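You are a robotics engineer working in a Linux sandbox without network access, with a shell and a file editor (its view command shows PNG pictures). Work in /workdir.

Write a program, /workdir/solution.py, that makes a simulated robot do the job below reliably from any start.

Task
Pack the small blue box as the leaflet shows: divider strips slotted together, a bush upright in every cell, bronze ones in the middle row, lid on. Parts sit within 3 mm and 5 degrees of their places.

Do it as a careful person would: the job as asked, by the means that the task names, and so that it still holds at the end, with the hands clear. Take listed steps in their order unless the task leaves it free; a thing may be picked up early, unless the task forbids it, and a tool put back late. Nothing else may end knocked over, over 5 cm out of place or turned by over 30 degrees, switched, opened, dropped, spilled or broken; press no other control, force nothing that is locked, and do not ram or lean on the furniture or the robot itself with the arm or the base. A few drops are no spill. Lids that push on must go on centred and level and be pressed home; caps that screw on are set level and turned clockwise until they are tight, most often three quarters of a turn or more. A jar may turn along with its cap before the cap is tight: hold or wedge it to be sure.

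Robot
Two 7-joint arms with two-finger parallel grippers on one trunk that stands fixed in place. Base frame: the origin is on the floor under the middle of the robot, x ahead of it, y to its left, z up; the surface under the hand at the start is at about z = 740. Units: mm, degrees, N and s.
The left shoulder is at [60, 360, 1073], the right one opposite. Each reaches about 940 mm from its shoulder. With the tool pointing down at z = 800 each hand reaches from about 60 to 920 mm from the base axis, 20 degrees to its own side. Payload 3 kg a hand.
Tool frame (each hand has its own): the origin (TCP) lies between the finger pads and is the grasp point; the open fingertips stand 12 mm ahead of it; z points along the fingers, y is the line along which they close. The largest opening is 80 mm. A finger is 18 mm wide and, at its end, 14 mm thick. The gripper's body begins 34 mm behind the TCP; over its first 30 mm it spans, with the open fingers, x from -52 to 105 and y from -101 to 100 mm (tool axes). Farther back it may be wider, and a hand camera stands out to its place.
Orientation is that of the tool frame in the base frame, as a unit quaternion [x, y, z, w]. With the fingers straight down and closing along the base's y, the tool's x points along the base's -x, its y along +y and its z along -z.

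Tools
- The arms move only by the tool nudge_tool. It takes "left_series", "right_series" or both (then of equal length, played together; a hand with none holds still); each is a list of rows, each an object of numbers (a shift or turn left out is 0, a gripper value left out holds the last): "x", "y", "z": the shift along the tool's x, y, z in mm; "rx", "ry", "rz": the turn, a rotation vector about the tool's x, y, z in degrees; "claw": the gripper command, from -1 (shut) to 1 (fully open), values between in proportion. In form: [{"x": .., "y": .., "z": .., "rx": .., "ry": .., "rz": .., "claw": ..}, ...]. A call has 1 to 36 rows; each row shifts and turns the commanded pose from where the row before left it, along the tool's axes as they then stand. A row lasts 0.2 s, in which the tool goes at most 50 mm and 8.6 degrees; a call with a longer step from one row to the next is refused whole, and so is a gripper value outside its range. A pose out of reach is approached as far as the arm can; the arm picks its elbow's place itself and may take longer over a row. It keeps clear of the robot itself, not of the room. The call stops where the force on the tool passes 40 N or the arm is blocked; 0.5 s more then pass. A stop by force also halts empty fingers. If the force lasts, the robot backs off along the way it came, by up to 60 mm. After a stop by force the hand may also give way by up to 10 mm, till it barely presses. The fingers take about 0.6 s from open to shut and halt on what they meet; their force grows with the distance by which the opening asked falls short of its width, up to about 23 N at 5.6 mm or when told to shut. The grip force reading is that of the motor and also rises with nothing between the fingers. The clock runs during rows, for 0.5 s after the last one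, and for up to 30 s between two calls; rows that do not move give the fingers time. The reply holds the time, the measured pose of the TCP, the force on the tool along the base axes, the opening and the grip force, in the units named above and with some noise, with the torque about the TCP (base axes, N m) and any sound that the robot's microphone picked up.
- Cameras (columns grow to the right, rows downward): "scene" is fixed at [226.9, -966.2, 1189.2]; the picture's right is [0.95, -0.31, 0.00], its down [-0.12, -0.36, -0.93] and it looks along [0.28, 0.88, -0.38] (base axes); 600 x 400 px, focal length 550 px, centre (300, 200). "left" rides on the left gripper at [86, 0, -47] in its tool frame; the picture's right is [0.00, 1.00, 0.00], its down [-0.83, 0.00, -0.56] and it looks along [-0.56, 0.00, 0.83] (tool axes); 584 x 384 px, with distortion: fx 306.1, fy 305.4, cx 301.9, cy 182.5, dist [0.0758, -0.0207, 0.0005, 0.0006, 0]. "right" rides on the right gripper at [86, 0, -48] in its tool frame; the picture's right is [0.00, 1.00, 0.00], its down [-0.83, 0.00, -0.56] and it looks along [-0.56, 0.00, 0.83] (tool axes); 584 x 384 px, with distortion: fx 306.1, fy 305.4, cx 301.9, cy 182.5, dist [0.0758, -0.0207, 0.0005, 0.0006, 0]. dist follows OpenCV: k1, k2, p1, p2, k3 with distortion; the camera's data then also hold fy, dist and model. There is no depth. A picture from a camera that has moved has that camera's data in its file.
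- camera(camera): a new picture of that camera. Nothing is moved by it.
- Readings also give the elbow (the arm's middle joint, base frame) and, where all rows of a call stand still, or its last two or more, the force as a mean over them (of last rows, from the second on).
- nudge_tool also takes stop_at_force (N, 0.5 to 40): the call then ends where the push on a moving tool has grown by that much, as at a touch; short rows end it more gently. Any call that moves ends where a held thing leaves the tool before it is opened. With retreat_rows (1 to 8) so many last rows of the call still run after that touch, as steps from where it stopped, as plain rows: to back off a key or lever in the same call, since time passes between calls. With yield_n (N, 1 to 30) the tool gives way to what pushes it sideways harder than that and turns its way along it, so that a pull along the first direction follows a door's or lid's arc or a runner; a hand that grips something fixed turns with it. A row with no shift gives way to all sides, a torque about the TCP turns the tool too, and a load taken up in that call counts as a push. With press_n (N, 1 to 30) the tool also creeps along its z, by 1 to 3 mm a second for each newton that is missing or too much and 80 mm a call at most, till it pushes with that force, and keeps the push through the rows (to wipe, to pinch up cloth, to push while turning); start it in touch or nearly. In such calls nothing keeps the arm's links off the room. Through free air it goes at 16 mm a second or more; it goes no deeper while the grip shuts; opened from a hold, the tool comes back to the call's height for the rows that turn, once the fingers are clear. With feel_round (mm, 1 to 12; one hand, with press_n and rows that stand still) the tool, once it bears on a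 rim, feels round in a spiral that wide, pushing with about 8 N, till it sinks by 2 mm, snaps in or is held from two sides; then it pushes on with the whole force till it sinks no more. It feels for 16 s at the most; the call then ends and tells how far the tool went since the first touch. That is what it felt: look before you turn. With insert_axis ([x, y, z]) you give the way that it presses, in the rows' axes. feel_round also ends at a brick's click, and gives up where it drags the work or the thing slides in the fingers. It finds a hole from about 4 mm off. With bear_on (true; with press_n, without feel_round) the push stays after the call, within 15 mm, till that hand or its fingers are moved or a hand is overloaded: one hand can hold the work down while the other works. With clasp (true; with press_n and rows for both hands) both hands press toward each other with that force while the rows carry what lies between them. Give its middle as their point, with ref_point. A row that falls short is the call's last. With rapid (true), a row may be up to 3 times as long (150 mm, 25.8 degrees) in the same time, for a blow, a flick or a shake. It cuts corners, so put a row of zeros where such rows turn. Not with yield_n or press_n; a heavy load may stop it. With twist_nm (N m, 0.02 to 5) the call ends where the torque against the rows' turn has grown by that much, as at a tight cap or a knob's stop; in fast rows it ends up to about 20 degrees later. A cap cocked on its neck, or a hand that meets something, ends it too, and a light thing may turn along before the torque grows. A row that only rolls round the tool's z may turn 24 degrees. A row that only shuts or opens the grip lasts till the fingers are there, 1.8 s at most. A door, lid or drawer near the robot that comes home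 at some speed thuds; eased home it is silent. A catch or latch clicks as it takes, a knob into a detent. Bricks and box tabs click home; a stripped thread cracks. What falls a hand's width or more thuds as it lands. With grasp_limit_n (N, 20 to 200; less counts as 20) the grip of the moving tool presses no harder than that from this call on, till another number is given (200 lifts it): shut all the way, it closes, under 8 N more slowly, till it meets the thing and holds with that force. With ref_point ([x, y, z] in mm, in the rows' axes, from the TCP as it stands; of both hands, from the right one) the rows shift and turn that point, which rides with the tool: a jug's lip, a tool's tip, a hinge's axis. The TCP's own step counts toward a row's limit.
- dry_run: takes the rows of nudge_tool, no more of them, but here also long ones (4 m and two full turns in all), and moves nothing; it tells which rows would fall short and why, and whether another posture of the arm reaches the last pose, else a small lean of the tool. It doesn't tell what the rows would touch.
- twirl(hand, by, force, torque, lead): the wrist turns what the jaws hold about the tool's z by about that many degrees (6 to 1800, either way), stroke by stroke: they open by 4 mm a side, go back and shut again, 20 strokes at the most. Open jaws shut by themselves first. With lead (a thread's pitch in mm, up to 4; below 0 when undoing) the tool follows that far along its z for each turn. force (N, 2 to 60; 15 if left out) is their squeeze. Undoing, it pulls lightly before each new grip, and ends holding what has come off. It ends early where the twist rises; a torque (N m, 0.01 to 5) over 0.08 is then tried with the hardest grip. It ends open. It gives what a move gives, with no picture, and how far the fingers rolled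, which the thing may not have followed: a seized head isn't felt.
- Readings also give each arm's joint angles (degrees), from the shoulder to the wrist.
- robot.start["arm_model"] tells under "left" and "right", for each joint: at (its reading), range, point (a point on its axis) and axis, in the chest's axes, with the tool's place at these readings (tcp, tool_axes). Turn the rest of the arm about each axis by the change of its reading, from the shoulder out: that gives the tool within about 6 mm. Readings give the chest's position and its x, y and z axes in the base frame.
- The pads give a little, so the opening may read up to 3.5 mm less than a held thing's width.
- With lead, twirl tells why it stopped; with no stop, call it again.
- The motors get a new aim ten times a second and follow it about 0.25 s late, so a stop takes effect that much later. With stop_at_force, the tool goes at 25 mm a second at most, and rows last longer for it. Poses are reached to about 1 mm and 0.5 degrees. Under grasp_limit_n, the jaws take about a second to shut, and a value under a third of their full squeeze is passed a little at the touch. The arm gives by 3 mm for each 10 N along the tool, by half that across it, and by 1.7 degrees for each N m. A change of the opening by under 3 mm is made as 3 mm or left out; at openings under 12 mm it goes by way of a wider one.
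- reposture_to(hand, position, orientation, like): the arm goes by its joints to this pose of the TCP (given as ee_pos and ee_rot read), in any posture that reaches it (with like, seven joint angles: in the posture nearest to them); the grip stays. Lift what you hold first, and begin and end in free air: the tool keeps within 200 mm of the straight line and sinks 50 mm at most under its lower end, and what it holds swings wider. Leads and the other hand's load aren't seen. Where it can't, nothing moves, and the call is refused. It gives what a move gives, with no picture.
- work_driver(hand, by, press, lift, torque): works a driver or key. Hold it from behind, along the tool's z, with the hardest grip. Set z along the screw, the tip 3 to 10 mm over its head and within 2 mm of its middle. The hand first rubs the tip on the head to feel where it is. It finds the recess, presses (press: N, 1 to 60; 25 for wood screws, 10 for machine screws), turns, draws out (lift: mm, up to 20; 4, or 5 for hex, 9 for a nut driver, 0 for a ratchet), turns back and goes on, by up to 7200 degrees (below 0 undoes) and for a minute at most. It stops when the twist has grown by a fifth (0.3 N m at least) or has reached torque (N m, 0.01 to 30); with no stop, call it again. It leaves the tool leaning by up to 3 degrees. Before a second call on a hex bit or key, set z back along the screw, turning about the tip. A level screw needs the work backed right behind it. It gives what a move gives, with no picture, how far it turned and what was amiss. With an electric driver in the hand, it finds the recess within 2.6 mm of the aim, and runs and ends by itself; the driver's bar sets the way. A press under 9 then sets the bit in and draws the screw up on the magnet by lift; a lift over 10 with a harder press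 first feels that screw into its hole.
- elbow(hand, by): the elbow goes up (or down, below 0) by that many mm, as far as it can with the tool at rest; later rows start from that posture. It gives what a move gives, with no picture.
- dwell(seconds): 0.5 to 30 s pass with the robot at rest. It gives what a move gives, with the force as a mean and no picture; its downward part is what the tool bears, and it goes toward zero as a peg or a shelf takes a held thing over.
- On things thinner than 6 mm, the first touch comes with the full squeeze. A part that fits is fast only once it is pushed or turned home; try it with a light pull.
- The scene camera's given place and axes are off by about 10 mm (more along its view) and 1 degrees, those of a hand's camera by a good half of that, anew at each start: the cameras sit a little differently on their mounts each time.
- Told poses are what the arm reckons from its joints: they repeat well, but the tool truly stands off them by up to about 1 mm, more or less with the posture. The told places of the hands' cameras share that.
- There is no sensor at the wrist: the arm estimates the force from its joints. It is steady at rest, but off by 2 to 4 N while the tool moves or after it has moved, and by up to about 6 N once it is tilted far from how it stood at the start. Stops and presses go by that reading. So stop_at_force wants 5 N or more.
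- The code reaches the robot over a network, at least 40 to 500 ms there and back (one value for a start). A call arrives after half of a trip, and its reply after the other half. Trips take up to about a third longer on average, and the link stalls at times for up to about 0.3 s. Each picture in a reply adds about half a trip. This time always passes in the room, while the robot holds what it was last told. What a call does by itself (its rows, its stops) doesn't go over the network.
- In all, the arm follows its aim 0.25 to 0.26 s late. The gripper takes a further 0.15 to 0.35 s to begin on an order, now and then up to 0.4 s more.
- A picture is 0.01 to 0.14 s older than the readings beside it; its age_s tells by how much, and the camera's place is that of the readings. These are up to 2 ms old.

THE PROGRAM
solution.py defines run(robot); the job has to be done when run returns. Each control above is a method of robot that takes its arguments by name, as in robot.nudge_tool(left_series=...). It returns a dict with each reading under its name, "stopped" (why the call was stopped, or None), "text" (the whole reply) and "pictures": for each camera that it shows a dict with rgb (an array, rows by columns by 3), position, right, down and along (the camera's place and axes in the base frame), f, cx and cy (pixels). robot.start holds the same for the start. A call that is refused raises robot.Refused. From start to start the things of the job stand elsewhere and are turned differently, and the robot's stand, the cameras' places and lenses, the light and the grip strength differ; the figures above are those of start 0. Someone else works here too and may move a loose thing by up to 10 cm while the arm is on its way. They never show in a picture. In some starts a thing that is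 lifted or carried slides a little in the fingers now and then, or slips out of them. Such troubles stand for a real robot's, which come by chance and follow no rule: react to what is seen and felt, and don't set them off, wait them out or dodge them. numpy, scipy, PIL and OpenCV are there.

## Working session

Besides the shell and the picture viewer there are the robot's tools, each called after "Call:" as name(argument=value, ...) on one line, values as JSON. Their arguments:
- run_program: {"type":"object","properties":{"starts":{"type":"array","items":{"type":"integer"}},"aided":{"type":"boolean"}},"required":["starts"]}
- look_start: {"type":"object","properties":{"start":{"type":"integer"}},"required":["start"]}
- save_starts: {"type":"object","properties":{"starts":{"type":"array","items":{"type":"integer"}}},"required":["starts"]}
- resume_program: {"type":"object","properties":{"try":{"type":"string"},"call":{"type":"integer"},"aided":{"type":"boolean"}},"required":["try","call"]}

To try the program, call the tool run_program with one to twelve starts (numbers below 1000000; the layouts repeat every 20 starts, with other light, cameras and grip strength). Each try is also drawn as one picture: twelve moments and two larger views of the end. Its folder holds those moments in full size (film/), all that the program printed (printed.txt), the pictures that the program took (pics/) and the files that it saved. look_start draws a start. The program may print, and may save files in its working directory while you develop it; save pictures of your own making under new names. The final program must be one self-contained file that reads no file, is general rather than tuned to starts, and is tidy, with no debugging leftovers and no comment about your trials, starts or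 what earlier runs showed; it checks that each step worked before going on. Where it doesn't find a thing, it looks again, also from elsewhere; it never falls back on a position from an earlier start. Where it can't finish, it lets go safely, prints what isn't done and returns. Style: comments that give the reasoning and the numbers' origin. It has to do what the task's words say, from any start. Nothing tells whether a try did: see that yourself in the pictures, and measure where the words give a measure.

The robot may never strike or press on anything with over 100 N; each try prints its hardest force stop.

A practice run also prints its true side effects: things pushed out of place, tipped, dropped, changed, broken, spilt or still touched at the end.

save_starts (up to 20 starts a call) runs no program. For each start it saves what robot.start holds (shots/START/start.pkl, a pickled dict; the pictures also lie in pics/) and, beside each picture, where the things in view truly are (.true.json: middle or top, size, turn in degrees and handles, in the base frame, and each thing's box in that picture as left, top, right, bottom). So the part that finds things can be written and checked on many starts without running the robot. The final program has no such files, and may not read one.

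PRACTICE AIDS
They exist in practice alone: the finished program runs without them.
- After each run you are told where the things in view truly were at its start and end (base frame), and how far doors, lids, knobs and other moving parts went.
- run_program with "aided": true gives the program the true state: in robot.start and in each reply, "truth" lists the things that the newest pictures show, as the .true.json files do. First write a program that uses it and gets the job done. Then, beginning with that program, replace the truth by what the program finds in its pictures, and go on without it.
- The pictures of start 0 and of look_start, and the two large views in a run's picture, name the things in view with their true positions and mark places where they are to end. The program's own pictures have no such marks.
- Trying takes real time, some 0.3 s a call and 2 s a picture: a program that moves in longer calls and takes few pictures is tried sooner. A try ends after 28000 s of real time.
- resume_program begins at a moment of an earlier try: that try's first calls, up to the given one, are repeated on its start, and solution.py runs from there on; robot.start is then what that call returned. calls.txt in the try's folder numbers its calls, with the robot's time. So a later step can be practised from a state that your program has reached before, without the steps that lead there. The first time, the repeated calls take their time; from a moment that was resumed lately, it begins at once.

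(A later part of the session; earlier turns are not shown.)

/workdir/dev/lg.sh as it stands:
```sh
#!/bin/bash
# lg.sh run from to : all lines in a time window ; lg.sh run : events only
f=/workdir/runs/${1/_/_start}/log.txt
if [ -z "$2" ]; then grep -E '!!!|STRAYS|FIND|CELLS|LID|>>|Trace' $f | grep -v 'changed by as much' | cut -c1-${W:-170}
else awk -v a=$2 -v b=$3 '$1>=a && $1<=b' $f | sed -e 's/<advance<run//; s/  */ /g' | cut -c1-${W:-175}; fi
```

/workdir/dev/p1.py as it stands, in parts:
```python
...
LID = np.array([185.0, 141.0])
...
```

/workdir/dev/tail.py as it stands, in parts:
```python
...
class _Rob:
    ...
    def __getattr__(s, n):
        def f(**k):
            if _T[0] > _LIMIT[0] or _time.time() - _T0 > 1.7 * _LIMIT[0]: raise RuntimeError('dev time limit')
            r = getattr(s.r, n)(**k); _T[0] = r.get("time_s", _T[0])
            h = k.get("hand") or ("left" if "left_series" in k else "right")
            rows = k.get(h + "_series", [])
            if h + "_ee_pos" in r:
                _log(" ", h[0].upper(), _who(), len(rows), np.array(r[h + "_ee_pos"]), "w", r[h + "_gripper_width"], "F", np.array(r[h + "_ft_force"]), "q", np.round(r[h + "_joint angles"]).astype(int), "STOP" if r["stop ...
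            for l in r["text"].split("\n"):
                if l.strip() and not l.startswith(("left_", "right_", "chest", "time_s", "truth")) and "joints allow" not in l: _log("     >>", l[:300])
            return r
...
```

```bash
cd /workdir; cat dev/x_slip.py dev/x_sdrop2.py; for s in 51 52 53 54; do echo == $s; W=260 dev/lg.sh 018_$s; done
```

```text
# practice only: a strip is let slip at a chosen time after the grip
_SLIP = [None]
def _nudge(s, **k):
    rows = k.get("left_series")
    if _SLIP[0] is not None and rows and _JOB[0].left.origin is not None and "stop_at_force" not in k:
        n = int((_SLIP[0] - _SINCE[0]) / 0.2)
        if n < len(rows) + 2:
            n = max(min(n, len(rows) - 1), 0); rows = [dict(r) for r in rows[:n + 3]]; rows[n]["claw"] = -0.7; _SLIP[0] = None
            _Rob.__getattr__(s, "nudge_tool")(left_series=rows)
            s.r.dwell(seconds=0.5)
            r = _Rob.__getattr__(s, "nudge_tool")(left_series=[{"claw": -1.0}]); r["stopped"] = "test"; _log("TEST SLIP"); return r
        _SINCE[0] += 0.2 * len(rows) + 0.7
    return _Rob.__getattr__(s, "nudge_tool")(**k)
_Rob.nudge_tool = _nudge; _JOB = [None]; _SINCE = [0]

_set = Job.set_strip; _N = [0]; _LIMIT[0] = 1100
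def _set2(s, index):
    _JOB[0] = s
    rng = np.random.default_rng(int(abs(s.box.p[0]) * 1000) + _N[0] * 7 + index)
    if _N[0] < 3 and rng.random() < 0.55 + 0.1 * index:
        _SLIP[0], _SINCE[0] = rng.uniform(2.2, 3.9), 0; _N[0] += 1; _log("PLAN", index, _SLIP[0])
    try: _set(s, index)
    finally: _SLIP[0] = None
Job.set_strip = _set2
_adv = Job.advance
def _adv2(s):
    if all(s.divided): s.closed = True
    else: _adv(s)
Job.advance = _adv2
_lgrip = Arm.grip
def _grip2(s, o):
    r = _lgrip(s, o)
    if o == 0 and s.name == "left" and s.pose.p[2] > 900: s.robot.camera(camera="scene")
    return r
Arm.grip = _grip2
== 51
  51.4 CELLS - - - - - - - - - - - -
 167.3 !!! Setback a part slipped out of the left hand
 220.5 CELLS - - - - - - - - - - - -
 254.9 FIND short [('1.71', 'P[559.   40.6 742.1] r[-70.9  -0.3  88.9]')] truth [(559.0, 41.0, 741.0, -71.0, 90)]
 268.2      >> stops so far: 1, the hardest at 40 N
 268.2      >> stopped in row 9 (left hand): the force on the tool passed its limit at 40 N (the readings are from after the stop); the commanded pose is now the measured one
 269.6      >> stops so far: 1, the hardest at 40 N
 272.2      >> stops so far: 1, the hardest at 40 N
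 274.9      >> stops so far: 1, the hardest at 40 N
 276.8      >> stops so far: 1, the hardest at 40 N
 280.5      >> stops so far: 1, the hardest at 40 N
 282.0      >> stops so far: 1, the hardest at 40 N
 283.9      >> stops so far: 1, the hardest at 40 N
 289.4      >> stops so far: 1, the hardest at 40 N
 293.2      >> stops so far: 1, the hardest at 40 N
 297.5      >> stops so far: 1, the hardest at 40 N
 301.5      >> stops so far: 1, the hardest at 40 N
 301.5 FIND short [('1.70', 'P[662.   88.3 742.1] r[168.8   0.2 -87.9]')] truth [(662.0, 88.0, 741.0, -11.0, 90)]
 309.7      >> stops so far: 1, the hardest at 40 N
 313.0      >> stops so far: 1, the hardest at 40 N
 315.9      >> stops so far: 1, the hardest at 40 N
 317.5      >> stops so far: 1, the hardest at 40 N
 318.8      >> stops so far: 1, the hardest at 40 N
 324.5      >> stops so far: 1, the hardest at 40 N
 328.3      >> stops so far: 1, the hardest at 40 N
 332.5      >> stops so far: 1, the hardest at 40 N
 336.5      >> stops so far: 1, the hardest at 40 N
 336.5 FIND short [('1.72', 'P[682.2  88.6 742.8] r[168.7   0.2 -87.4]')] truth [(683.0, 88.0, 741.0, -11.0, 90)]
 345.0      >> stops so far: 1, the hardest at 40 N
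 348.2      >> stops so far: 1, the hardest at 40 N
 351.1      >> stops so far: 1, the hardest at 40 N
 352.8      >> stops so far: 1, the hardest at 40 N
 354.1      >> stops so far: 1, the hardest at 40 N
 359.8      >> stops so far: 1, the hardest at 40 N
 363.7      >> stops so far: 1, the hardest at 40 N
 368.0      >> stops so far: 1, the hardest at 40 N
 372.0      >> stops so far: 1, the hardest at 40 N
 372.0 FIND short [('1.72', 'P[697.3  95.6 742.6] r[169.    0.3 -85.9]')] truth [(698.0, 95.0, 741.0, -11.0, 90)]
 379.7      >> stops so far: 1, the hardest at 40 N
 383.1      >> stops so far: 1, the hardest at 40 N
 385.9      >> stops so far: 1, the hardest at 40 N
 387.6      >> stops so far: 1, the hardest at 40 N
 388.9      >> stops so far: 1, the hardest at 40 N
 394.4      >> stops so far: 1, the hardest at 40 N
 398.2      >> stops so far: 1, the hardest at 40 N
 402.6      >> stops so far: 1, the hardest at 40 N
 406.6      >> stops so far: 1, the hardest at 40 N
 406.6 FIND short [('1.72', 'P[719.2  94.8 742.8] r[168.8   0.  -87.8]')] truth [(719.0, 95.0, 741.0, -11.0, 90)]
 419.1      >> stops so far: 1, the hardest at 40 N
 420.4      >> stops so far: 1, the hardest at 40 N
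 423.1      >> stops so far: 1, the hardest at 40 N
 424.5      >> stops so far: 1, the hardest at 40 N
 427.0      >> stops so far: 1, the hardest at 40 N
 427.0      >> stopped in row 8 (left hand): the held thing left the tool; the commanded pose is now the measured one
 427.0 !!! Setback a part slipped out of the left hand
 428.3      >> stops so far: 1, the hardest at 40 N
 435.0      >> stops so far: 1, the hardest at 40 N
 437.5      >> stops so far: 1, the hardest at 40 N
 439.8      >> stops so far: 1, the hardest at 40 N
 442.8      >> stops so far: 1, the hardest at 40 N
 445.1      >> stops so far: 1, the hardest at 40 N
 448.2      >> stops so far: 1, the hardest at 40 N
 451.4      >> stops so far: 1, the hardest at 40 N
 454.3      >> stops so far: 1, the hardest at 40 N
 456.8      >> stops so far: 1, the hardest at 40 N
 459.0      >> stops so far: 1, the hardest at 40 N
 462.2      >> stops so far: 1, the hardest at 40 N
 464.4      >> stops so far: 1, the hardest at 40 N
 466.9      >> stops so far: 1, the hardest at 40 N
 470.9      >> stops so far: 1, the hardest at 40 N
 474.7      >> stops so far: 1, the hardest at 40 N
 479.0      >> stops so far: 1, the hardest at 40 N
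 483.1      >> stops so far: 1, the hardest at 40 N
 483.1 CELLS - - - - - - - - - - - -
 495.9      >> stops so far: 1, the hardest at 40 N
 502.6      >> stops so far: 1, the hardest at 40 N
 503.8      >> stops so far: 1, the hardest at 40 N
 507.7      >> stops so far: 1, the hardest at 40 N
 511.6      >> stops so far: 1, the hardest at 40 N
 515.2      >> stops so far: 1, the hardest at 40 N
 515.2 FIND short [('1.69', 'P[720.1  96.1 742.1] r[-11.2  -0.2  89.6]')] truth [(720.0, 96.0, 741.0, -11.0, 90)]
 527.0      >> stops so far: 1, the hardest at 40 N
 528.3      >> stops so far: 1, the hardest at 40 N
 531.1      >> stops so far: 1, the hardest at 40 N
 532.6      >> stops so far: 1, the hardest at 40 N
 535.1      >> stops so far: 1, the hardest at 40 N
 537.2      >> stops so far: 1, the hardest at 40 N
 539.1      >> stops so far: 1, the hardest at 40 N
 543.0      >> stops so far: 1, the hardest at 40 N
 544.8      >> stops so far: 1, the hardest at 40 N
 546.7      >> stops so far: 1, the hardest at 40 N
 548.6      >> stops so far: 1, the hardest at 40 N
 552.6      >> stops so far: 1, the hardest at 40 N
 556.9      >> stops so far: 1, the hardest at 40 N
 561.0      >> stops so far: 1, the hardest at 40 N
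 561.0 FIND short [('1.69', 'P[565.9  71.4 742.4] r[-11.1  -0.2  88.5]')] truth [(566.0, 71.0, 741.0, -11.0, 90)]
 569.6      >> stops so far: 1, the hardest at 40 N
 574.1      >> stops so far: 1, the hardest at 40 N
 575.6      >> stops so far: 1, the hardest at 40 N
 578.5      >> stops so far: 1, the hardest at 40 N
 579.8      >> stops so far: 1, the hardest at 40 N
 583.0      >> stops so far: 1, the hardest at 40 N
 585.9      >> stops so far: 1, the hardest at 40 N
 590.0      >> stops so far: 1, the hardest at 40 N
 591.3      >> stops so far: 1, the hardest at 40 N
 596.4      >> stops so far: 1, the hardest at 40 N
 600.0      >> stops so far: 1, the hardest at 40 N
 601.9      >> stops so far: 1, the hardest at 40 N
 603.8      >> stops so far: 1, the hardest at 40 N
 608.2      >> stops so far: 1, the hardest at 40 N
 612.1      >> stops so far: 1, the hardest at 40 N
 614.5      >> stops so far: 1, the hardest at 40 N
 616.8      >> stops so far: 1, the hardest at 40 N
 619.8      >> stops so far: 1, the hardest at 40 N
 622.1      >> stops so far: 1, the hardest at 40 N
 624.7      >> stops so far: 1, the hardest at 40 N
 628.0      >> stops so far: 1, the hardest at 40 N
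 630.9      >> stops so far: 1, the hardest at 40 N
 633.3      >> stops so far: 1, the hardest at 40 N
 635.6      >> stops so far: 1, the hardest at 40 N
 638.6      >> stops so far: 1, the hardest at 40 N
 640.9      >> stops so far: 1, the hardest at 40 N
 643.4      >> stops so far: 1, the hardest at 40 N
 647.4      >> stops so far: 1, the hardest at 40 N
 651.3      >> stops so far: 1, the hardest at 40 N
 655.5      >> stops so far: 1, the hardest at 40 N
 659.6      >> stops so far: 1, the hardest at 40 N
 659.6 CELLS - - - - - - - - - - - -
 675.2      >> stops so far: 1, the hardest at 40 N
 679.1      >> stops so far: 1, the hardest at 40 N
 680.8      >> stops so far: 1, the hardest at 40 N
 686.7      >> stops so far: 1, the hardest at 40 N
 690.5      >> stops so far: 1, the hardest at 40 N
 694.8      >> stops so far: 1, the hardest at 40 N
 698.8      >> stops so far: 1, the hardest at 40 N
 698.8 FIND short [('1.65', 'P[568.   71.9 742.1] r[-11.2   0.2  89.1]')] truth [(568.0, 72.0, 741.0, -11.0, 90)]
 707.7      >> stops so far: 1, the hardest at 40 N
 712.2      >> stops so far: 1, the hardest at 40 N
 713.5      >> stops so far: 1, the hardest at 40 N
 714.9      >> stops so far: 1, the hardest at 40 N
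 717.6      >> stops so far: 1, the hardest at 40 N
 719.1      >> stops so far: 1, the hardest at 40 N
 722.4      >> stops so far: 1, the hardest at 40 N
 723.7      >> stops so far: 1, the hardest at 40 N
 726.5      >> stops so far: 1, the hardest at 40 N
 730.8      >> stops so far: 1, the hardest at 40 N
 732.1      >> stops so far: 1, the hardest at 40 N
 737.3      >> stops so far: 1, the hardest at 40 N
 741.0      >> stops so far: 1, the hardest at 40 N
 742.3      >> stops so far: 2, the hardest at 40 N
 742.3      >> stopped in row 1 (right hand): the force on the tool passed its limit at 40 N (the readings are from after the stop); the commanded pose is now the measured one
 743.9      >> stops so far: 2, the hardest at 40 N
 745.8      >> stops so far: 2, the hardest at 40 N
 750.2      >> stops so far: 2, the hardest at 40 N
 753.9      >> stops so far: 2, the hardest at 40 N
 755.1      >> stops so far: 2, the hardest at 40 N
 757.6      >> stops so far: 2, the hardest at 40 N
 759.9      >> stops so far: 2, the hardest at 40 N
 763.0      >> stops so far: 2, the hardest at 40 N
 765.2      >> stops so far: 2, the hardest at 40 N
 767.6      >> stops so far: 2, the hardest at 40 N
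 770.8      >> stops so far: 2, the hardest at 40 N
 773.7      >> stops so far: 2, the hardest at 40 N
 776.1      >> stops so far: 2, the hardest at 40 N
 778.4      >> stops so far: 2, the hardest at 40 N
 781.4      >> stops so far: 2, the hardest at 40 N
 783.8      >> stops so far: 2, the hardest at 40 N
 786.2      >> stops so far: 2, the hardest at 40 N
 790.4      >> stops so far: 2, the hardest at 40 N
 794.3      >> stops so far: 2, the hardest at 40 N
 798.5      >> stops so far: 2, the hardest at 40 N
 802.6      >> stops so far: 2, the hardest at 40 N
 802.6 CELLS - - - - - - - - - - - -
 817.5      >> stops so far: 2, the hardest at 40 N
 823.0      >> stops so far: 2, the hardest at 40 N
 826.9      >> stops so far: 2, the hardest at 40 N
 831.2      >> stops so far: 2, the hardest at 40 N
 835.2      >> stops so far: 2, the hardest at 40 N
 835.2 FIND short [('1.71', 'P[567.1  72.5 742.3] r[-11.3   0.3  88.5]')] truth [(567.0, 72.0, 741.0, -11.0, 90)]
 843.9      >> stops so far: 2, the hardest at 40 N
 848.3      >> stops so far: 2, the hardest at 40 N
 849.6      >> stops so far: 2, the hardest at 40 N
 852.3      >> stops so far: 2, the hardest at 40 N
 853.8      >> stops so far: 2, the hardest at 40 N
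 857.0      >> stops so far: 2, the hardest at 40 N
 858.3      >> stops so far: 2, the hardest at 40 N
 861.1      >> stops so far: 2, the hardest at 40 N
 865.4      >> stops so far: 2, the hardest at 40 N
 866.7      >> stops so far: 2, the hardest at 40 N
 871.8      >> stops so far: 2, the hardest at 40 N
 875.5      >> stops so far: 2, the hardest at 40 N
 877.3      >> stops so far: 2, the hardest at 40 N
 879.2      >> stops so far: 2, the hardest at 40 N
 883.6      >> stops so far: 2, the hardest at 40 N
 887.4      >> stops so far: 2, the hardest at 40 N
 889.8      >> stops so far: 2, the hardest at 40 N
 892.1      >> stops so far: 2, the hardest at 40 N
 894.9      >> stops so far: 2, the hardest at 40 N
 897.2      >> stops so far: 2, the hardest at 40 N
 899.7      >> stops so far: 2, the hardest at 40 N
 902.8      >> stops so far: 2, the hardest at 40 N
 905.9      >> stops so far: 2, the hardest at 40 N
 908.3      >> stops so far: 2, the hardest at 40 N
 910.6      >> stops so far: 2, the hardest at 40 N
 913.8      >> stops so far: 2, the hardest at 40 N
 916.1      >> stops so far: 2, the hardest at 40 N
 918.5      >> stops so far: 2, the hardest at 40 N
 922.6      >> stops so far: 2, the hardest at 40 N
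 926.4      >> stops so far: 2, the hardest at 40 N
 930.7      >> stops so far: 2, the hardest at 40 N
 934.7      >> stops so far: 2, the hardest at 40 N
 934.7 CELLS - - - - - - - - - - - -
 949.0      >> stops so far: 2, the hardest at 40 N
 955.3      >> stops so far: 2, the hardest at 40 N
 956.6      >> stops so far: 2, the hardest at 40 N
 960.5      >> stops so far: 2, the hardest at 40 N
 964.7      >> stops so far: 2, the hardest at 40 N
 968.8      >> stops so far: 2, the hardest at 40 N
 968.8 FIND short [('1.65', 'P[567.   72.8 742.2] r[-11.3   0.3  88.7]')] truth [(567.0, 73.0, 741.0, -11.0, 90)]
 976.9      >> stops so far: 2, the hardest at 40 N
 981.4      >> stops so far: 2, the hardest at 40 N
 982.7      >> stops so far: 2, the hardest at 40 N
 985.6      >> stops so far: 2, the hardest at 40 N
 987.0      >> stops so far: 2, the hardest at 40 N
 990.3      >> stops so far: 2, the hardest at 40 N
 993.1      >> stops so far: 2, the hardest at 40 N
 997.2      >> stops so far: 2, the hardest at 40 N
 998.5      >> stops so far: 2, the hardest at 40 N
1003.6      >> stops so far: 2, the hardest at 40 N
1007.4      >> stops so far: 2, the hardest at 40 N
1008.9      >> stops so far: 2, the hardest at 40 N
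1010.8      >> stops so far: 2, the hardest at 40 N
1015.1      >> stops so far: 2, the hardest at 40 N
1018.9      >> stops so far: 2, the hardest at 40 N
1020.2      >> stops so far: 2, the hardest at 40 N
1022.8      >> stops so far: 2, the hardest at 40 N
1025.2      >> stops so far: 2, the hardest at 40 N
1028.8      >> stops so far: 2, the hardest at 40 N
1031.0      >> stops so far: 2, the hardest at 40 N
1033.6      >> stops so far: 2, the hardest at 40 N
1036.9      >> stops so far: 2, the hardest at 40 N
1041.0      >> stops so far: 2, the hardest at 40 N
1043.9      >> stops so far: 2, the hardest at 40 N
1046.5      >> stops so far: 2, the hardest at 40 N
< truncated lines 282-288 >
1072.6      >> stops so far: 2, the hardest at 40 N
1072.6 CELLS - - - - - - - - - - - -
1086.2      >> stops so far: 2, the hardest at 40 N
1090.1      >> stops so far: 2, the hardest at 40 N
== 52
  41.5 CELLS - - - - - - - - - - - -
 122.1 !!! Setback a part slipped out of the left hand
 166.6 CELLS - - - - - - - - - - - -
 197.4 FIND long [('1.77', 'P[493.4  47.6 789.5] r[ 81.1 -21.4  -3.3]')] truth [(494.0, 48.0, 789.0, -99.0, 22)]
 237.0 FIND long [('1.02', 'P[644.8 176.4 755.7] r[-173.7    0.4   54.3]')] truth []
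 259.7 FIND long [('1.02', 'P[548.2 -24.3 779. ] r[72.8  0.6  0.7]')] truth []
 281.5 FIND long [('1.00', 'P[291.7 256.4 753.8] r[-89.8  -0.2  15.1]')] truth []
 304.3 FIND long [('1.42', 'P[556.1 -24.6 754.8] r[72.8  1.1 -0.8]')] truth []
 336.1 FIND long [('1.14', 'P[577.4 -24.7 760.3] r[72.7  0.  -0. ]')] truth []
 359.4 FIND long [('1.62', 'P[577.2 -25.2 759.8] r[-107.3   -0.     0. ]')] truth []
 392.3 FIND long [('1.09', 'P[588.9  -5.3 759.9] r[72.8 -0.   0.1]')] truth []
 415.4 FIND long [('1.60', 'P[588.7  -5.1 760.2] r[-107.1    0.1    0.1]')] truth []
 454.2 FIND long [('1.01', 'P[644.9 176.4 756. ] r[-173.     1.4   53.6]')] truth [(489.0, 276.0, 794.0, -92.0, 0)]
 477.1 FIND long [('1.06', 'P[644.4 -15.3 767.7] r[-106.1    1.4 -146.7]')] truth [(489.0, 276.0, 794.0, -92.0, 0)]
 497.2 FIND long [('1.08', 'P[301.7 321.5 754.5] r[-89.2  -0.9 160.2]')] truth [(489.0, 276.0, 794.0, -92.0, 0)]
 520.2 FIND long [('0.99', 'P[505.4  22.1 759.3] r[73.1 -0.9  4.7]')] truth [(489.0, 276.0, 794.0, -92.0, 0)]
 540.7 FIND long [('1.13', 'P[317.8 315.5 772.5] r[-89.8  -0.2 -27.3]')] truth [(489.0, 276.0, 794.0, -92.0, 0)]
 540.7 !!! Setback a loose long strip wasn't found
 590.5 CELLS - - - - - - - - - - - -
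 626.2 FIND long [('0.89', 'P[385.4 300.5 764.3] r[88.3  0.5 49.3]')] truth [(489.0, 276.0, 794.0, -92.0, 0)]
 649.2 FIND long [('1.02', 'P[740.9  11.3 776.1] r[121.  -32.9 138.4]')] truth [(489.0, 276.0, 794.0, -92.0, 0)]
 671.6 FIND long [('1.06', 'P[302.9 340.6 759.6] r[-89.9  -0.3  -7.4]')] truth [(489.0, 276.0, 794.0, -92.0, 0)]
 694.5 FIND long [('0.98', 'P[559.4 245.7 759.1] r[95.6 -0.3 27.5]')] truth [(489.0, 276.0, 794.0, -92.0, 0)]
 718.5 FIND long [('1.08', 'P[280.6 153.  755.9] r[145.9  32.6 -51.4]')] truth [(489.0, 276.0, 794.0, -92.0, 0)]
 718.5 !!! Setback a loose long strip wasn't found
 766.3 CELLS - - - - - - - - - - - -
 799.3 FIND long [('1.22', 'P[294.9  79.2 755.1] r[-89.9  -0.2   3.2]')] truth [(489.0, 276.0, 794.0, -92.0, 0)]
 821.5 FIND long [('1.20', 'P[737.8 -81.1 767.7] r[ 84.8  -0.3 -32.8]')] truth [(489.0, 276.0, 794.0, -92.0, 0)]
 843.6 FIND long [('1.06', 'P[303.1 383.9 758.5] r[-88.7  -1.8 -13.8]')] truth [(489.0, 276.0, 794.0, -92.0, 0)]
 866.9 FIND long [('1.33', 'P[291.  172.6 773.7] r[ -90.    -0.2 -172.2]')] truth [(489.0, 276.0, 794.0, -92.0, 0)]
 889.1 FIND long [('1.26', 'P[771.8  91.3 751.6] r[-95.4   0.2  52.4]')] truth [(489.0, 276.0, 794.0, -92.0, 0)]
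 889.1 !!! Setback a loose long strip wasn't found
 936.8 CELLS - - - - - - - - - - - -
 967.4 FIND long [('1.25', 'P[763.7  86.5 759.2] r[ 83.4   0.8 -54.7]')] truth [(489.0, 276.0, 794.0, -92.0, 0)]
 989.6 FIND long [('1.15', 'P[719.7 -55.4 805.8] r[117.1 -30.4   7.8]')] truth [(489.0, 276.0, 794.0, -92.0, 0)]
1010.3 FIND long [('1.04', 'P[303.1 296.9 754.7] r[-89.9   0.1 155.8]')] truth [(489.0, 276.0, 794.0, -92.0, 0)]
1032.3 FIND long [('1.23', 'P[758.2   4.8 756.8] r[ 83.2   1.  -54.6]')] truth [(489.0, 276.0, 794.0, -92.0, 0)]
1053.6 FIND long [('0.95', 'P[497.5 274.8 797. ] r[-91.9  -0.1  35.9]')] truth [(489.0, 276.0, 794.0, -92.0, 0)]
1053.6 !!! Setback a loose long strip wasn't found
1101.2 CELLS - - - - - - - - - - - -
1101.2 Traceback (most recent call last):
== 53
  46.3 CELLS - - - - - - - - - - - -
 126.9 !!! Setback a part slipped out of the left hand
 177.0 CELLS - - - - - - - - - - - -
 210.9 FIND long [('1.79', 'P[518.3  78.3 782.3] r[-84.5 -15.3  96.8]')] truth [(518.0, 78.0, 782.0, -85.0, 97)]
 256.1 FIND long [('1.81', 'P[502.1 325.2 741.9] r[ 17.7  -0.  -90. ]')] truth [(502.0, 325.0, 741.0, -162.0, 90)]
 272.4      >> stopped in row 5 (left hand): the held thing left the tool; the commanded pose is now the measured one
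 272.4 !!! Setback a part slipped out of the left hand
 321.6 CELLS - - - - - - - - - - - -
 358.5 FIND long [('1.86', 'P[504.7 313.9 743. ] r[ 18.3  -0.1 -84.3]')] truth [(505.0, 314.0, 741.0, -162.0, 90)]
 403.5 FIND long [('1.86', 'P[453.8 375.9 742.5] r[-141.7    0.2   86.2]')] truth [(454.0, 376.0, 741.0, -142.0, 90)]
 483.7 FIND long [('1.10', 'P[552.3 202.8 762.5] r[90.3 -0.3 -5.1]')] truth []
 509.1 FIND long [('1.23', 'P[554.7 -29.3 764.2] r[120.7  -2.6  -2.1]')] truth []
 532.6 FIND long [('1.09', 'P[551.3 203.4 762.5] r[90.2  0.1 -3.2]')] truth []
 556.4 FIND long [('1.22', 'P[752.7  44.6 755.6] r[ 90.3   0.8 152. ]')] truth []
 582.2 FIND long [('1.11', 'P[259.9 -81.3 743.2] r[ 15.9 -33.1  84.2]')] truth []
 582.2 !!! Setback a loose long strip wasn't found
 636.7 CELLS - - - - - - - - - - - -
 671.1 FIND long [('1.16', 'P[ 305.3 -147.3  800.4] r[  90.1    0.1 -157.2]')] truth []
 695.8 FIND long [('1.30', 'P[555.4 -31.1 765.9] r[120.6  -0.  -12.7]')] truth []
 721.0 FIND long [('1.14', 'P[550.  203.3 771.7] r[89.8  0.7  2.2]')] truth []
 745.8 FIND long [('1.08', 'P[319.2 140.2 767.2] r[90.  -0.2 40.8]')] truth []
 770.0 FIND long [('1.27', 'P[755.3  17.4 755.8] r[ 89.2   2.1 157.7]')] truth []
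 770.0 !!! Setback a loose long strip wasn't found
 825.1 CELLS - - - - - - - - - - - -
 857.8 FIND long [('1.21', 'P[559.1 -23.4 766.9] r[-63.    3.2  -2.8]')] truth []
 882.0 FIND long [('1.39', 'P[555.9 -30.3 763.3] r[-61.1   4.2   0.9]')] truth []
 915.4 FIND long [('1.69', 'P[540.6 -40.6 760.4] r[120.7  -0.1   0. ]')] truth []
 950.0 FIND long [('1.69', 'P[523.9 -51.3 760.5] r[120.8  -0.1   0.1]')] truth []
 990.6 FIND long [('1.20', 'P[554.9 203.9 767.4] r[  90.4    0.6 -161.8]')] truth [(551.0, 204.0, 794.0, -90.0, 0)]
1014.8 FIND long [('0.90', 'P[351.5 -72.8 742.9] r[-146.1   33.5  108.8]')] truth [(551.0, 204.0, 794.0, -90.0, 0)]
1037.6 FIND long [('1.36', 'P[547.2 205.  795.3] r[-89.8  -0.2 -14.3]')] truth [(551.0, 204.0, 794.0, -90.0, 0)]
1079.0 FIND long [('1.76', 'P[576.1 202.6 751.3] r[ -92.1    0.1 -130. ]')] truth [(549.0, 203.0, 762.0, -90.0, 7), (576.0, 203.0, 751.0, -92.0, 129)]
1091.9 !!! Setback the left arm fell short
1102.0 Traceback (most recent call last):
== 54
  40.1 CELLS - - - - - - - - - - - -
 114.5 !!! Setback a part slipped out of the left hand
 159.0 CELLS - - - - - - - - - - - -
 190.3 FIND long [('1.69', 'P[602.7 194.8 772.2] r[65.1  0.4 -0.1]')] truth [(603.0, 195.0, 772.0, -115.0, 0)]
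 229.7 FIND long [('1.52', 'P[619.9 245.5 767.5] r[84.1  0.6 -0. ]')] truth []
 268.3 FIND long [('1.84', 'P[604.7 248.  758.4] r[-96.   -0.   94.1]')] truth [(606.0, 249.0, 757.0, -96.0, 90)]
 340.1 FIND long [('1.32', 'P[619.3 246.6 767.6] r[84.4  0.1 -0.9]')] truth []
 363.6 FIND long [('1.31', 'P[575.5  22.7 765.7] r[-163.1   -4.2   -1. ]')] truth []
 386.2 FIND long [('1.42', 'P[619.9 246.6 762.5] r[84.4  0.1 -0.7]')] truth []
 409.8 !!! Setback a part slipped out of the left hand
 455.4 CELLS - - - - - - - - - - - -
 484.6 FIND long [('1.76', 'P[588.3 160.2 743.2] r[  5.5   0.1 -84.3]')] truth [(589.0, 161.0, 741.0, -174.0, 90)]
 518.1 FIND long [('1.83', 'P[601.1 153.3 743.1] r[  5.9  -0.  -84.9]')] truth [(602.0, 154.0, 741.0, -174.0, 90)]
 551.3 FIND long [('1.81', 'P[617.5 152.7 743.3] r[-174.    -0.1   84.3]')] truth [(619.0, 153.0, 741.0, -174.0, 90)]
 584.1 FIND long [('1.82', 'P[634.1 152.3 743.4] r[-173.7   -0.1   84.3]')] truth [(635.0, 153.0, 741.0, -174.0, 90)]
 627.3 FIND long [('1.77', 'P[741.9 -88.6 742.4] r[166.2   0.  -95.5]')] truth [(635.0, 153.0, 741.0, -174.0, 90), (743.0, -87.0, 741.0, -14.0, 90)]
 675.6 FIND long [('1.74', 'P[742.1 -89.7 742.9] r[166.1  -0.3 -95.4]')] truth [(743.0, -88.0, 741.0, -14.0, 90), (743.0, -87.0, 741.0, -14.0, 90)]
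 703.2      >> stops so far: 1, the hardest at 40 N
 703.2      >> stopped in row 14 (right hand): the force on the tool passed its limit at 40 N (the readings are from after the stop); the commanded pose is now the measured one
 704.5      >> stops so far: 1, the hardest at 40 N
 706.1      >> stops so far: 1, the hardest at 40 N
 711.8      >> stops so far: 1, the hardest at 40 N
 715.8      >> stops so far: 1, the hardest at 40 N
 718.5      >> stops so far: 1, the hardest at 40 N
 721.8      >> stops so far: 1, the hardest at 40 N
 721.8 FIND long [('1.75', 'P[741.1 -90.  742.5] r[166.2   0.1 -95.6]')] truth [(742.0, -89.0, 741.0, -14.0, 90), (743.0, -88.0, 741.0, -14.0, 90)]
 730.1      >> stops so far: 1, the hardest at 40 N
 735.7      >> stops so far: 1, the hardest at 40 N
 736.8      >> stops so far: 1, the hardest at 40 N
 739.3      >> stops so far: 1, the hardest at 40 N
 740.5      >> stops so far: 1, the hardest at 40 N
 742.9      >> stops so far: 1, the hardest at 40 N
 744.0      >> stops so far: 1, the hardest at 40 N
 745.6      >> stops so far: 1, the hardest at 40 N
 749.2      >> stops so far: 1, the hardest at 40 N
 750.4      >> stops so far: 1, the hardest at 40 N
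 752.0      >> stops so far: 1, the hardest at 40 N
 757.7      >> stops so far: 1, the hardest at 40 N
 761.6      >> stops so far: 1, the hardest at 40 N
 764.3      >> stops so far: 1, the hardest at 40 N
 767.6      >> stops so far: 1, the hardest at 40 N
 767.6 FIND long [('1.74', 'P[741.2 -89.6 742.8] r[166.1   0.  -95.5]')] truth [(742.0, -89.0, 741.0, -14.0, 90), (742.0, -88.0, 741.0, -14.0, 90)]
 776.2      >> stops so far: 1, the hardest at 40 N
 781.9      >> stops so far: 1, the hardest at 40 N
 782.9      >> stops so far: 1, the hardest at 40 N
 785.4      >> stops so far: 1, the hardest at 40 N
 786.6      >> stops so far: 1, the hardest at 40 N
 788.9      >> stops so far: 1, the hardest at 40 N
 790.0      >> stops so far: 1, the hardest at 40 N
 791.6      >> stops so far: 1, the hardest at 40 N
 795.1      >> stops so far: 1, the hardest at 40 N
 796.7      >> stops so far: 1, the hardest at 40 N
 798.3      >> stops so far: 1, the hardest at 40 N
 804.0      >> stops so far: 1, the hardest at 40 N
 808.0      >> stops so far: 1, the hardest at 40 N
 810.7      >> stops so far: 1, the hardest at 40 N
 813.9      >> stops so far: 1, the hardest at 40 N
 813.9 FIND long [('1.74', 'P[741.8 -89.4 742.9] r[-14.   -0.   95.3]')] truth [(742.0, -88.0, 741.0, -14.0, 90), (743.0, -88.0, 741.0, -14.0, 90)]
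 822.4      >> stops so far: 1, the hardest at 40 N
 828.0      >> stops so far: 1, the hardest at 40 N
 829.1      >> stops so far: 1, the hardest at 40 N
 831.5      >> stops so far: 1, the hardest at 40 N
 832.8      >> stops so far: 1, the hardest at 40 N
 835.0      >> stops so far: 1, the hardest at 40 N
 836.1      >> stops so far: 1, the hardest at 40 N
 837.7      >> stops so far: 1, the hardest at 40 N
 841.2      >> stops so far: 1, the hardest at 40 N
 842.8      >> stops so far: 1, the hardest at 40 N
 844.5      >> stops so far: 1, the hardest at 40 N
 850.1      >> stops so far: 1, the hardest at 40 N
 854.2      >> stops so far: 1, the hardest at 40 N
 856.8      >> stops so far: 1, the hardest at 40 N
 860.1      >> stops so far: 1, the hardest at 40 N
 860.1 FIND long [('1.74', 'P[742.3 -89.6 743.1] r[166.1   0.  -95.6]')] truth [(743.0, -88.0, 741.0, -14.0, 90)]
 868.6      >> stops so far: 1, the hardest at 40 N
 874.3      >> stops so far: 1, the hardest at 40 N
 875.5      >> stops so far: 1, the hardest at 40 N
 877.9      >> stops so far: 1, the hardest at 40 N
 879.2      >> stops so far: 1, the hardest at 40 N
 881.5      >> stops so far: 1, the hardest at 40 N
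 882.6      >> stops so far: 1, the hardest at 40 N
 884.2      >> stops so far: 1, the hardest at 40 N
 887.8      >> stops so far: 1, the hardest at 40 N
 889.0      >> stops so far: 1, the hardest at 40 N
 890.6      >> stops so far: 1, the hardest at 40 N
 896.3      >> stops so far: 1, the hardest at 40 N
 900.3      >> stops so far: 1, the hardest at 40 N
 903.0      >> stops so far: 1, the hardest at 40 N
 906.3      >> stops so far: 1, the hardest at 40 N
 906.3 FIND long [('1.74', 'P[742.3 -89.5 742.7] r[165.5   0.  -95.3]')] truth [(743.0, -88.0, 741.0, -14.0, 90)]
 914.2      >> stops so far: 1, the hardest at 40 N
 919.9      >> stops so far: 1, the hardest at 40 N
 920.9      >> stops so far: 1, the hardest at 40 N
 923.4      >> stops so far: 1, the hardest at 40 N
 924.6      >> stops so far: 1, the hardest at 40 N
 926.9      >> stops so far: 1, the hardest at 40 N
 927.9      >> stops so far: 1, the hardest at 40 N
 929.6      >> stops so far: 1, the hardest at 40 N
 932.9      >> stops so far: 1, the hardest at 40 N
 934.2      >> stops so far: 1, the hardest at 40 N
 935.9      >> stops so far: 1, the hardest at 40 N
 941.5      >> stops so far: 1, the hardest at 40 N
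 945.4      >> stops so far: 1, the hardest at 40 N
 948.1      >> stops so far: 1, the hardest at 40 N
 951.4      >> stops so far: 1, the hardest at 40 N
 951.4 FIND long [('1.74', 'P[741.6 -88.9 743.8] r[-14.7   0.4  95.8]')] truth [(742.0, -88.0, 741.0, -14.0, 90), (743.0, -88.0, 741.0, -14.0, 90)]
 959.3      >> stops so far: 1, the hardest at 40 N
 962.8      >> stops so far: 1, the hardest at 40 N
 963.8      >> stops so far: 1, the hardest at 40 N
 966.2      >> stops so far: 1, the hardest at 40 N
 967.5      >> stops so far: 1, the hardest at 40 N
 970.6      >> stops so far: 1, the hardest at 40 N
 972.8      >> stops so far: 1, the hardest at 40 N
 976.8      >> stops so far: 1, the hardest at 40 N
 978.7      >> stops so far: 1, the hardest at 40 N
 982.8      >> stops so far: 1, the hardest at 40 N
 986.2      >> stops so far: 1, the hardest at 40 N
 987.5      >> stops so far: 1, the hardest at 40 N
 989.1      >> stops so far: 1, the hardest at 40 N
 992.6      >> stops so far: 1, the hardest at 40 N
 996.3      >> stops so far: 1, the hardest at 40 N
 998.1      >> stops so far: 1, the hardest at 40 N
 999.8      >> stops so far: 1, the hardest at 40 N
1002.1      >> stops so far: 1, the hardest at 40 N
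1003.7      >> stops so far: 1, the hardest at 40 N
1005.8      >> stops so far: 1, the hardest at 40 N
1008.4      >> stops so far: 1, the hardest at 40 N
1011.1      >> stops so far: 1, the hardest at 40 N
1012.9      >> stops so far: 1, the hardest at 40 N
1014.6      >> stops so far: 1, the hardest at 40 N
1017.1      >> stops so far: 1, the hardest at 40 N
1018.8      >> stops so far: 1, the hardest at 40 N
1020.8      >> stops so far: 1, the hardest at 40 N
1024.7      >> stops so far: 1, the hardest at 40 N
1028.2      >> stops so far: 1, the hardest at 40 N
1031.9      >> stops so far: 1, the hardest at 40 N
1035.4      >> stops so far: 1, the hardest at 40 N
1035.4 CELLS - - - - - - - - - - - -
1048.4      >> stops so far: 1, the hardest at 40 N
```

```bash
cd /workdir; cat > dev/lg.sh <<'E'
#!/bin/bash
# lg.sh run from to : all lines in a time window ; lg.sh run : events only
f=/workdir/runs/${1/_/_start}/log.txt
if [ -z "$2" ]; then grep -E '!!!|STRAYS|FIND|CELLS|LID|>>|Trace' $f | grep -v -E 'changed by as much|stops so far' | cut -c1-${W:-170}
else grep -v 'stops so far' $f | awk -v a=$2 -v b=$3 '$1>=a && $1<=b' | sed -e 's/<advance<run//; s/  */ /g' | cut -c1-${W:-175}; fi
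E
sed -i 's/and "joints allow" not in l:/and "joints allow" not in l and "stops so far" not in l:/' dev/tail.py
dev/lg.sh 018_51 254 302; echo; dev/lg.sh 018_51 560 604
```

```text
 254.9 L _nudge<travel<circle 13 [585.5 -37.2 918.4] w 80.0 F [ 0.5 1.1 -1.4] q [ 64 33 -31 101 20 52 70] 
 254.9 LOOK 48 left circle<seek_strip<fetch_strip
 254.9 FIND short [('1.71', 'P[559. 40.6 742.1] r[-70.9 -0.3 88.9]')] truth [(559.0, 41.0, 741.0, -71.0, 90)]
 264.3 L _nudge<travel<fetch_strip 19 [560.3 38.4 795.2] w 38.8 F [-1.4 0.6 -2.1] q [ 42 34 -9 116 9 30 -45] 
 265.6 L _nudge<take<fetch_strip 2 [559.3 38.4 774.2] w 38.8 F [ 1. -0.1 0. ] q [ 41 36 -8 116 10 28 -45] 
 268.2 L _nudge<lower<take 9 [559.9 38.1 752.7] w 38.8 F [ 0.2 1.5 -0.4] q [ 40 39 -7 115 10 26 -45] STOP
 268.2 >> stopped in row 9 (left hand): the force on the tool passed its limit at 40 N (the readings are from after the stop); the commanded pose is now the measured one
 269.6 L _nudge<grip<_grip2 1 [559.5 38.2 752.7] w 31.0 F [-0.1 1.2 0.3] q [ 40 39 -7 115 10 26 -45] 
 272.2 L _nudge<lift<lay_out 8 [559.3 38.1 846.7] w 31.0 F [-0.6 0.4 -2.1] q [ 41 27 -9 118 7 35 -43] 
 274.9 L _nudge<travel<lay_out 9 [665.1 87.2 846.4] w 31.0 F [-1.2 1.7 -1. ] q [ 43 38 -21 101 18 44 2] 
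 276.8 L _nudge<travel<set_down 5 [664.8 87.4 787.9] w 31.0 F [0.2 0.3 0.7] q [ 41 45 -18 99 20 39 1] 
 280.5 L _nudge<lower<set_down 14 [665. 87.7 752.5] w 31.0 F [1.2 1.5 2.8] q [ 40 49 -16 98 21 36 1] 
 282.0 L _nudge<grip<_grip2 1 [664.2 86.9 752.5] w 39.0 F [0.1 0.2 3.3] q [ 40 49 -16 98 21 36 0] 
 283.9 L _nudge<lift<let_go 5 [664.8 87.6 801.2] w 39.0 F [ 0.3 0.9 -1.9] q [ 41 43 -18 100 19 40 1] 
 289.4 L _nudge<travel<circle 23 [690.1 95.6 918.8] w 80.0 F [-0.6 0.9 -0.8] q [ 17 33 7 94 -5 53 -139] 
 289.4 LOOK 49 left circle<seek_strip<fetch_strip
 293.2 L _nudge<travel<circle 12 [661.3 150.5 908.4] w 80.0 F [ 0. 0. -1.2] q [ 18 25 0 110 18 42 -85] 
 293.2 LOOK 50 left circle<seek_strip<fetch_strip
 297.5 L _nudge<travel<circle 14 [688.1 79.1 918.2] w 80.0 F [-0.3 -0.3 -1.1] q [ 34 50 -16 65 13 87 -1] 
 297.5 LOOK 51 left circle<seek_strip<fetch_strip
 301.5 L _nudge<travel<circle 13 [645.7 63.2 918.5] w 80.0 F [ 0.4 1.3 -0.3] q [ 54 32 -31 101 21 52 70] 
 301.5 LOOK 52 left circle<seek_strip<fetch_strip
 301.5 FIND short [('1.70', 'P[662. 88.3 742.1] r[168.8 0.2 -87.9]')] truth [(662.0, 88.0, 741.0, -11.0, 90)]

 561.0 L _nudge<travel<circle 13 [538.9 61.7 918.1] w 80.0 F [ 0.5 -1.4 -1.1] q [ 31 15 1 124 0 41 53] 
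 561.0 LOOK 88 left circle<seek_strip<fetch_strip
 561.0 FIND short [('1.69', 'P[565.9 71.4 742.4] r[-11.1 -0.2 88.5]')] truth [(566.0, 71.0, 741.0, -11.0, 90)]
 569.6 L _nudge<park<use 13 [ 581.6 480.3 1000.6] w 80.0 F [-1.7 -0.5 -0.3] q [ 4 3 -17 126 1 51 -14] 
 574.1 R _nudge<travel<fetch_strip 18 [511.9 81.8 795.7] w 39.2 F [ 0.1 -0.6 0. ] q [ 6 48 41 105 -45 44 82] 
 575.6 R _nudge<take<fetch_strip 2 [512.1 82.3 775.1] w 39.2 F [ 0.1 -1.2 0.5] q [ 8 50 39 104 -46 43 83] 
 578.5 R _nudge<lower<take 10 [512.9 82.4 752.2] w 39.0 F [ 0.8 -2.2 3.8] q [ 8 54 38 102 -49 42 84] 
 579.8 R _nudge<grip<_grip2 1 [513. 82.5 752.2] w 31.0 F [ 0.7 -1.1 2.7] q [ 8 54 38 102 -48 42 84] 
 583.0 R _nudge<lift<hand_over 12 [512.4 82. 904.5] w 31.0 F [0.5 0.3 0. ] q [ 0 38 50 107 -36 53 78] 
 585.9 L _nudge<hand_over<fetch_strip 7 [ 630.8 632.5 1040.5] w 80.0 F [-0.1 -1.6 -1. ] q [ -3 18 -25 102 8 62 -31] 
 590.0 R _nudge<park<hand_over 16 [ 577.9 -481. 999.4] w 31.0 F [-0.4 -0.8 0.1] q [-92 14 81 126 -17 53 0] 
 591.3 R _nudge<back_off<run 2 [ 577.9 -480.6 999.4] w 31.0 F [-0.4 -0.7 0.1] q [-92 14 81 126 -17 53 0] 
 596.4 R _nudge<travel<set_down 21 [513.8 82.5 785.7] w 31.0 F [-0.9 -0.6 0.1] q [ 6 50 41 104 -46 44 84] 
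 600.0 R _nudge<lower<set_down 14 [514.4 82.3 752.2] w 31.0 F [ 1.3 -0.5 5.8] q [ 9 53 38 102 -48 42 84] 
 601.9 R _nudge<grip<_grip2 1 [514.3 82.4 752.3] w 39.0 F [0.2 0.1 0.4] q [ 8 53 38 103 -48 41 84] 
 603.8 R _nudge<lift<let_go 5 [513.9 82. 799.6] w 39.0 F [ 0.4 -0.1 -0.8] q [ 6 48 41 105 -44 44 82] 
```

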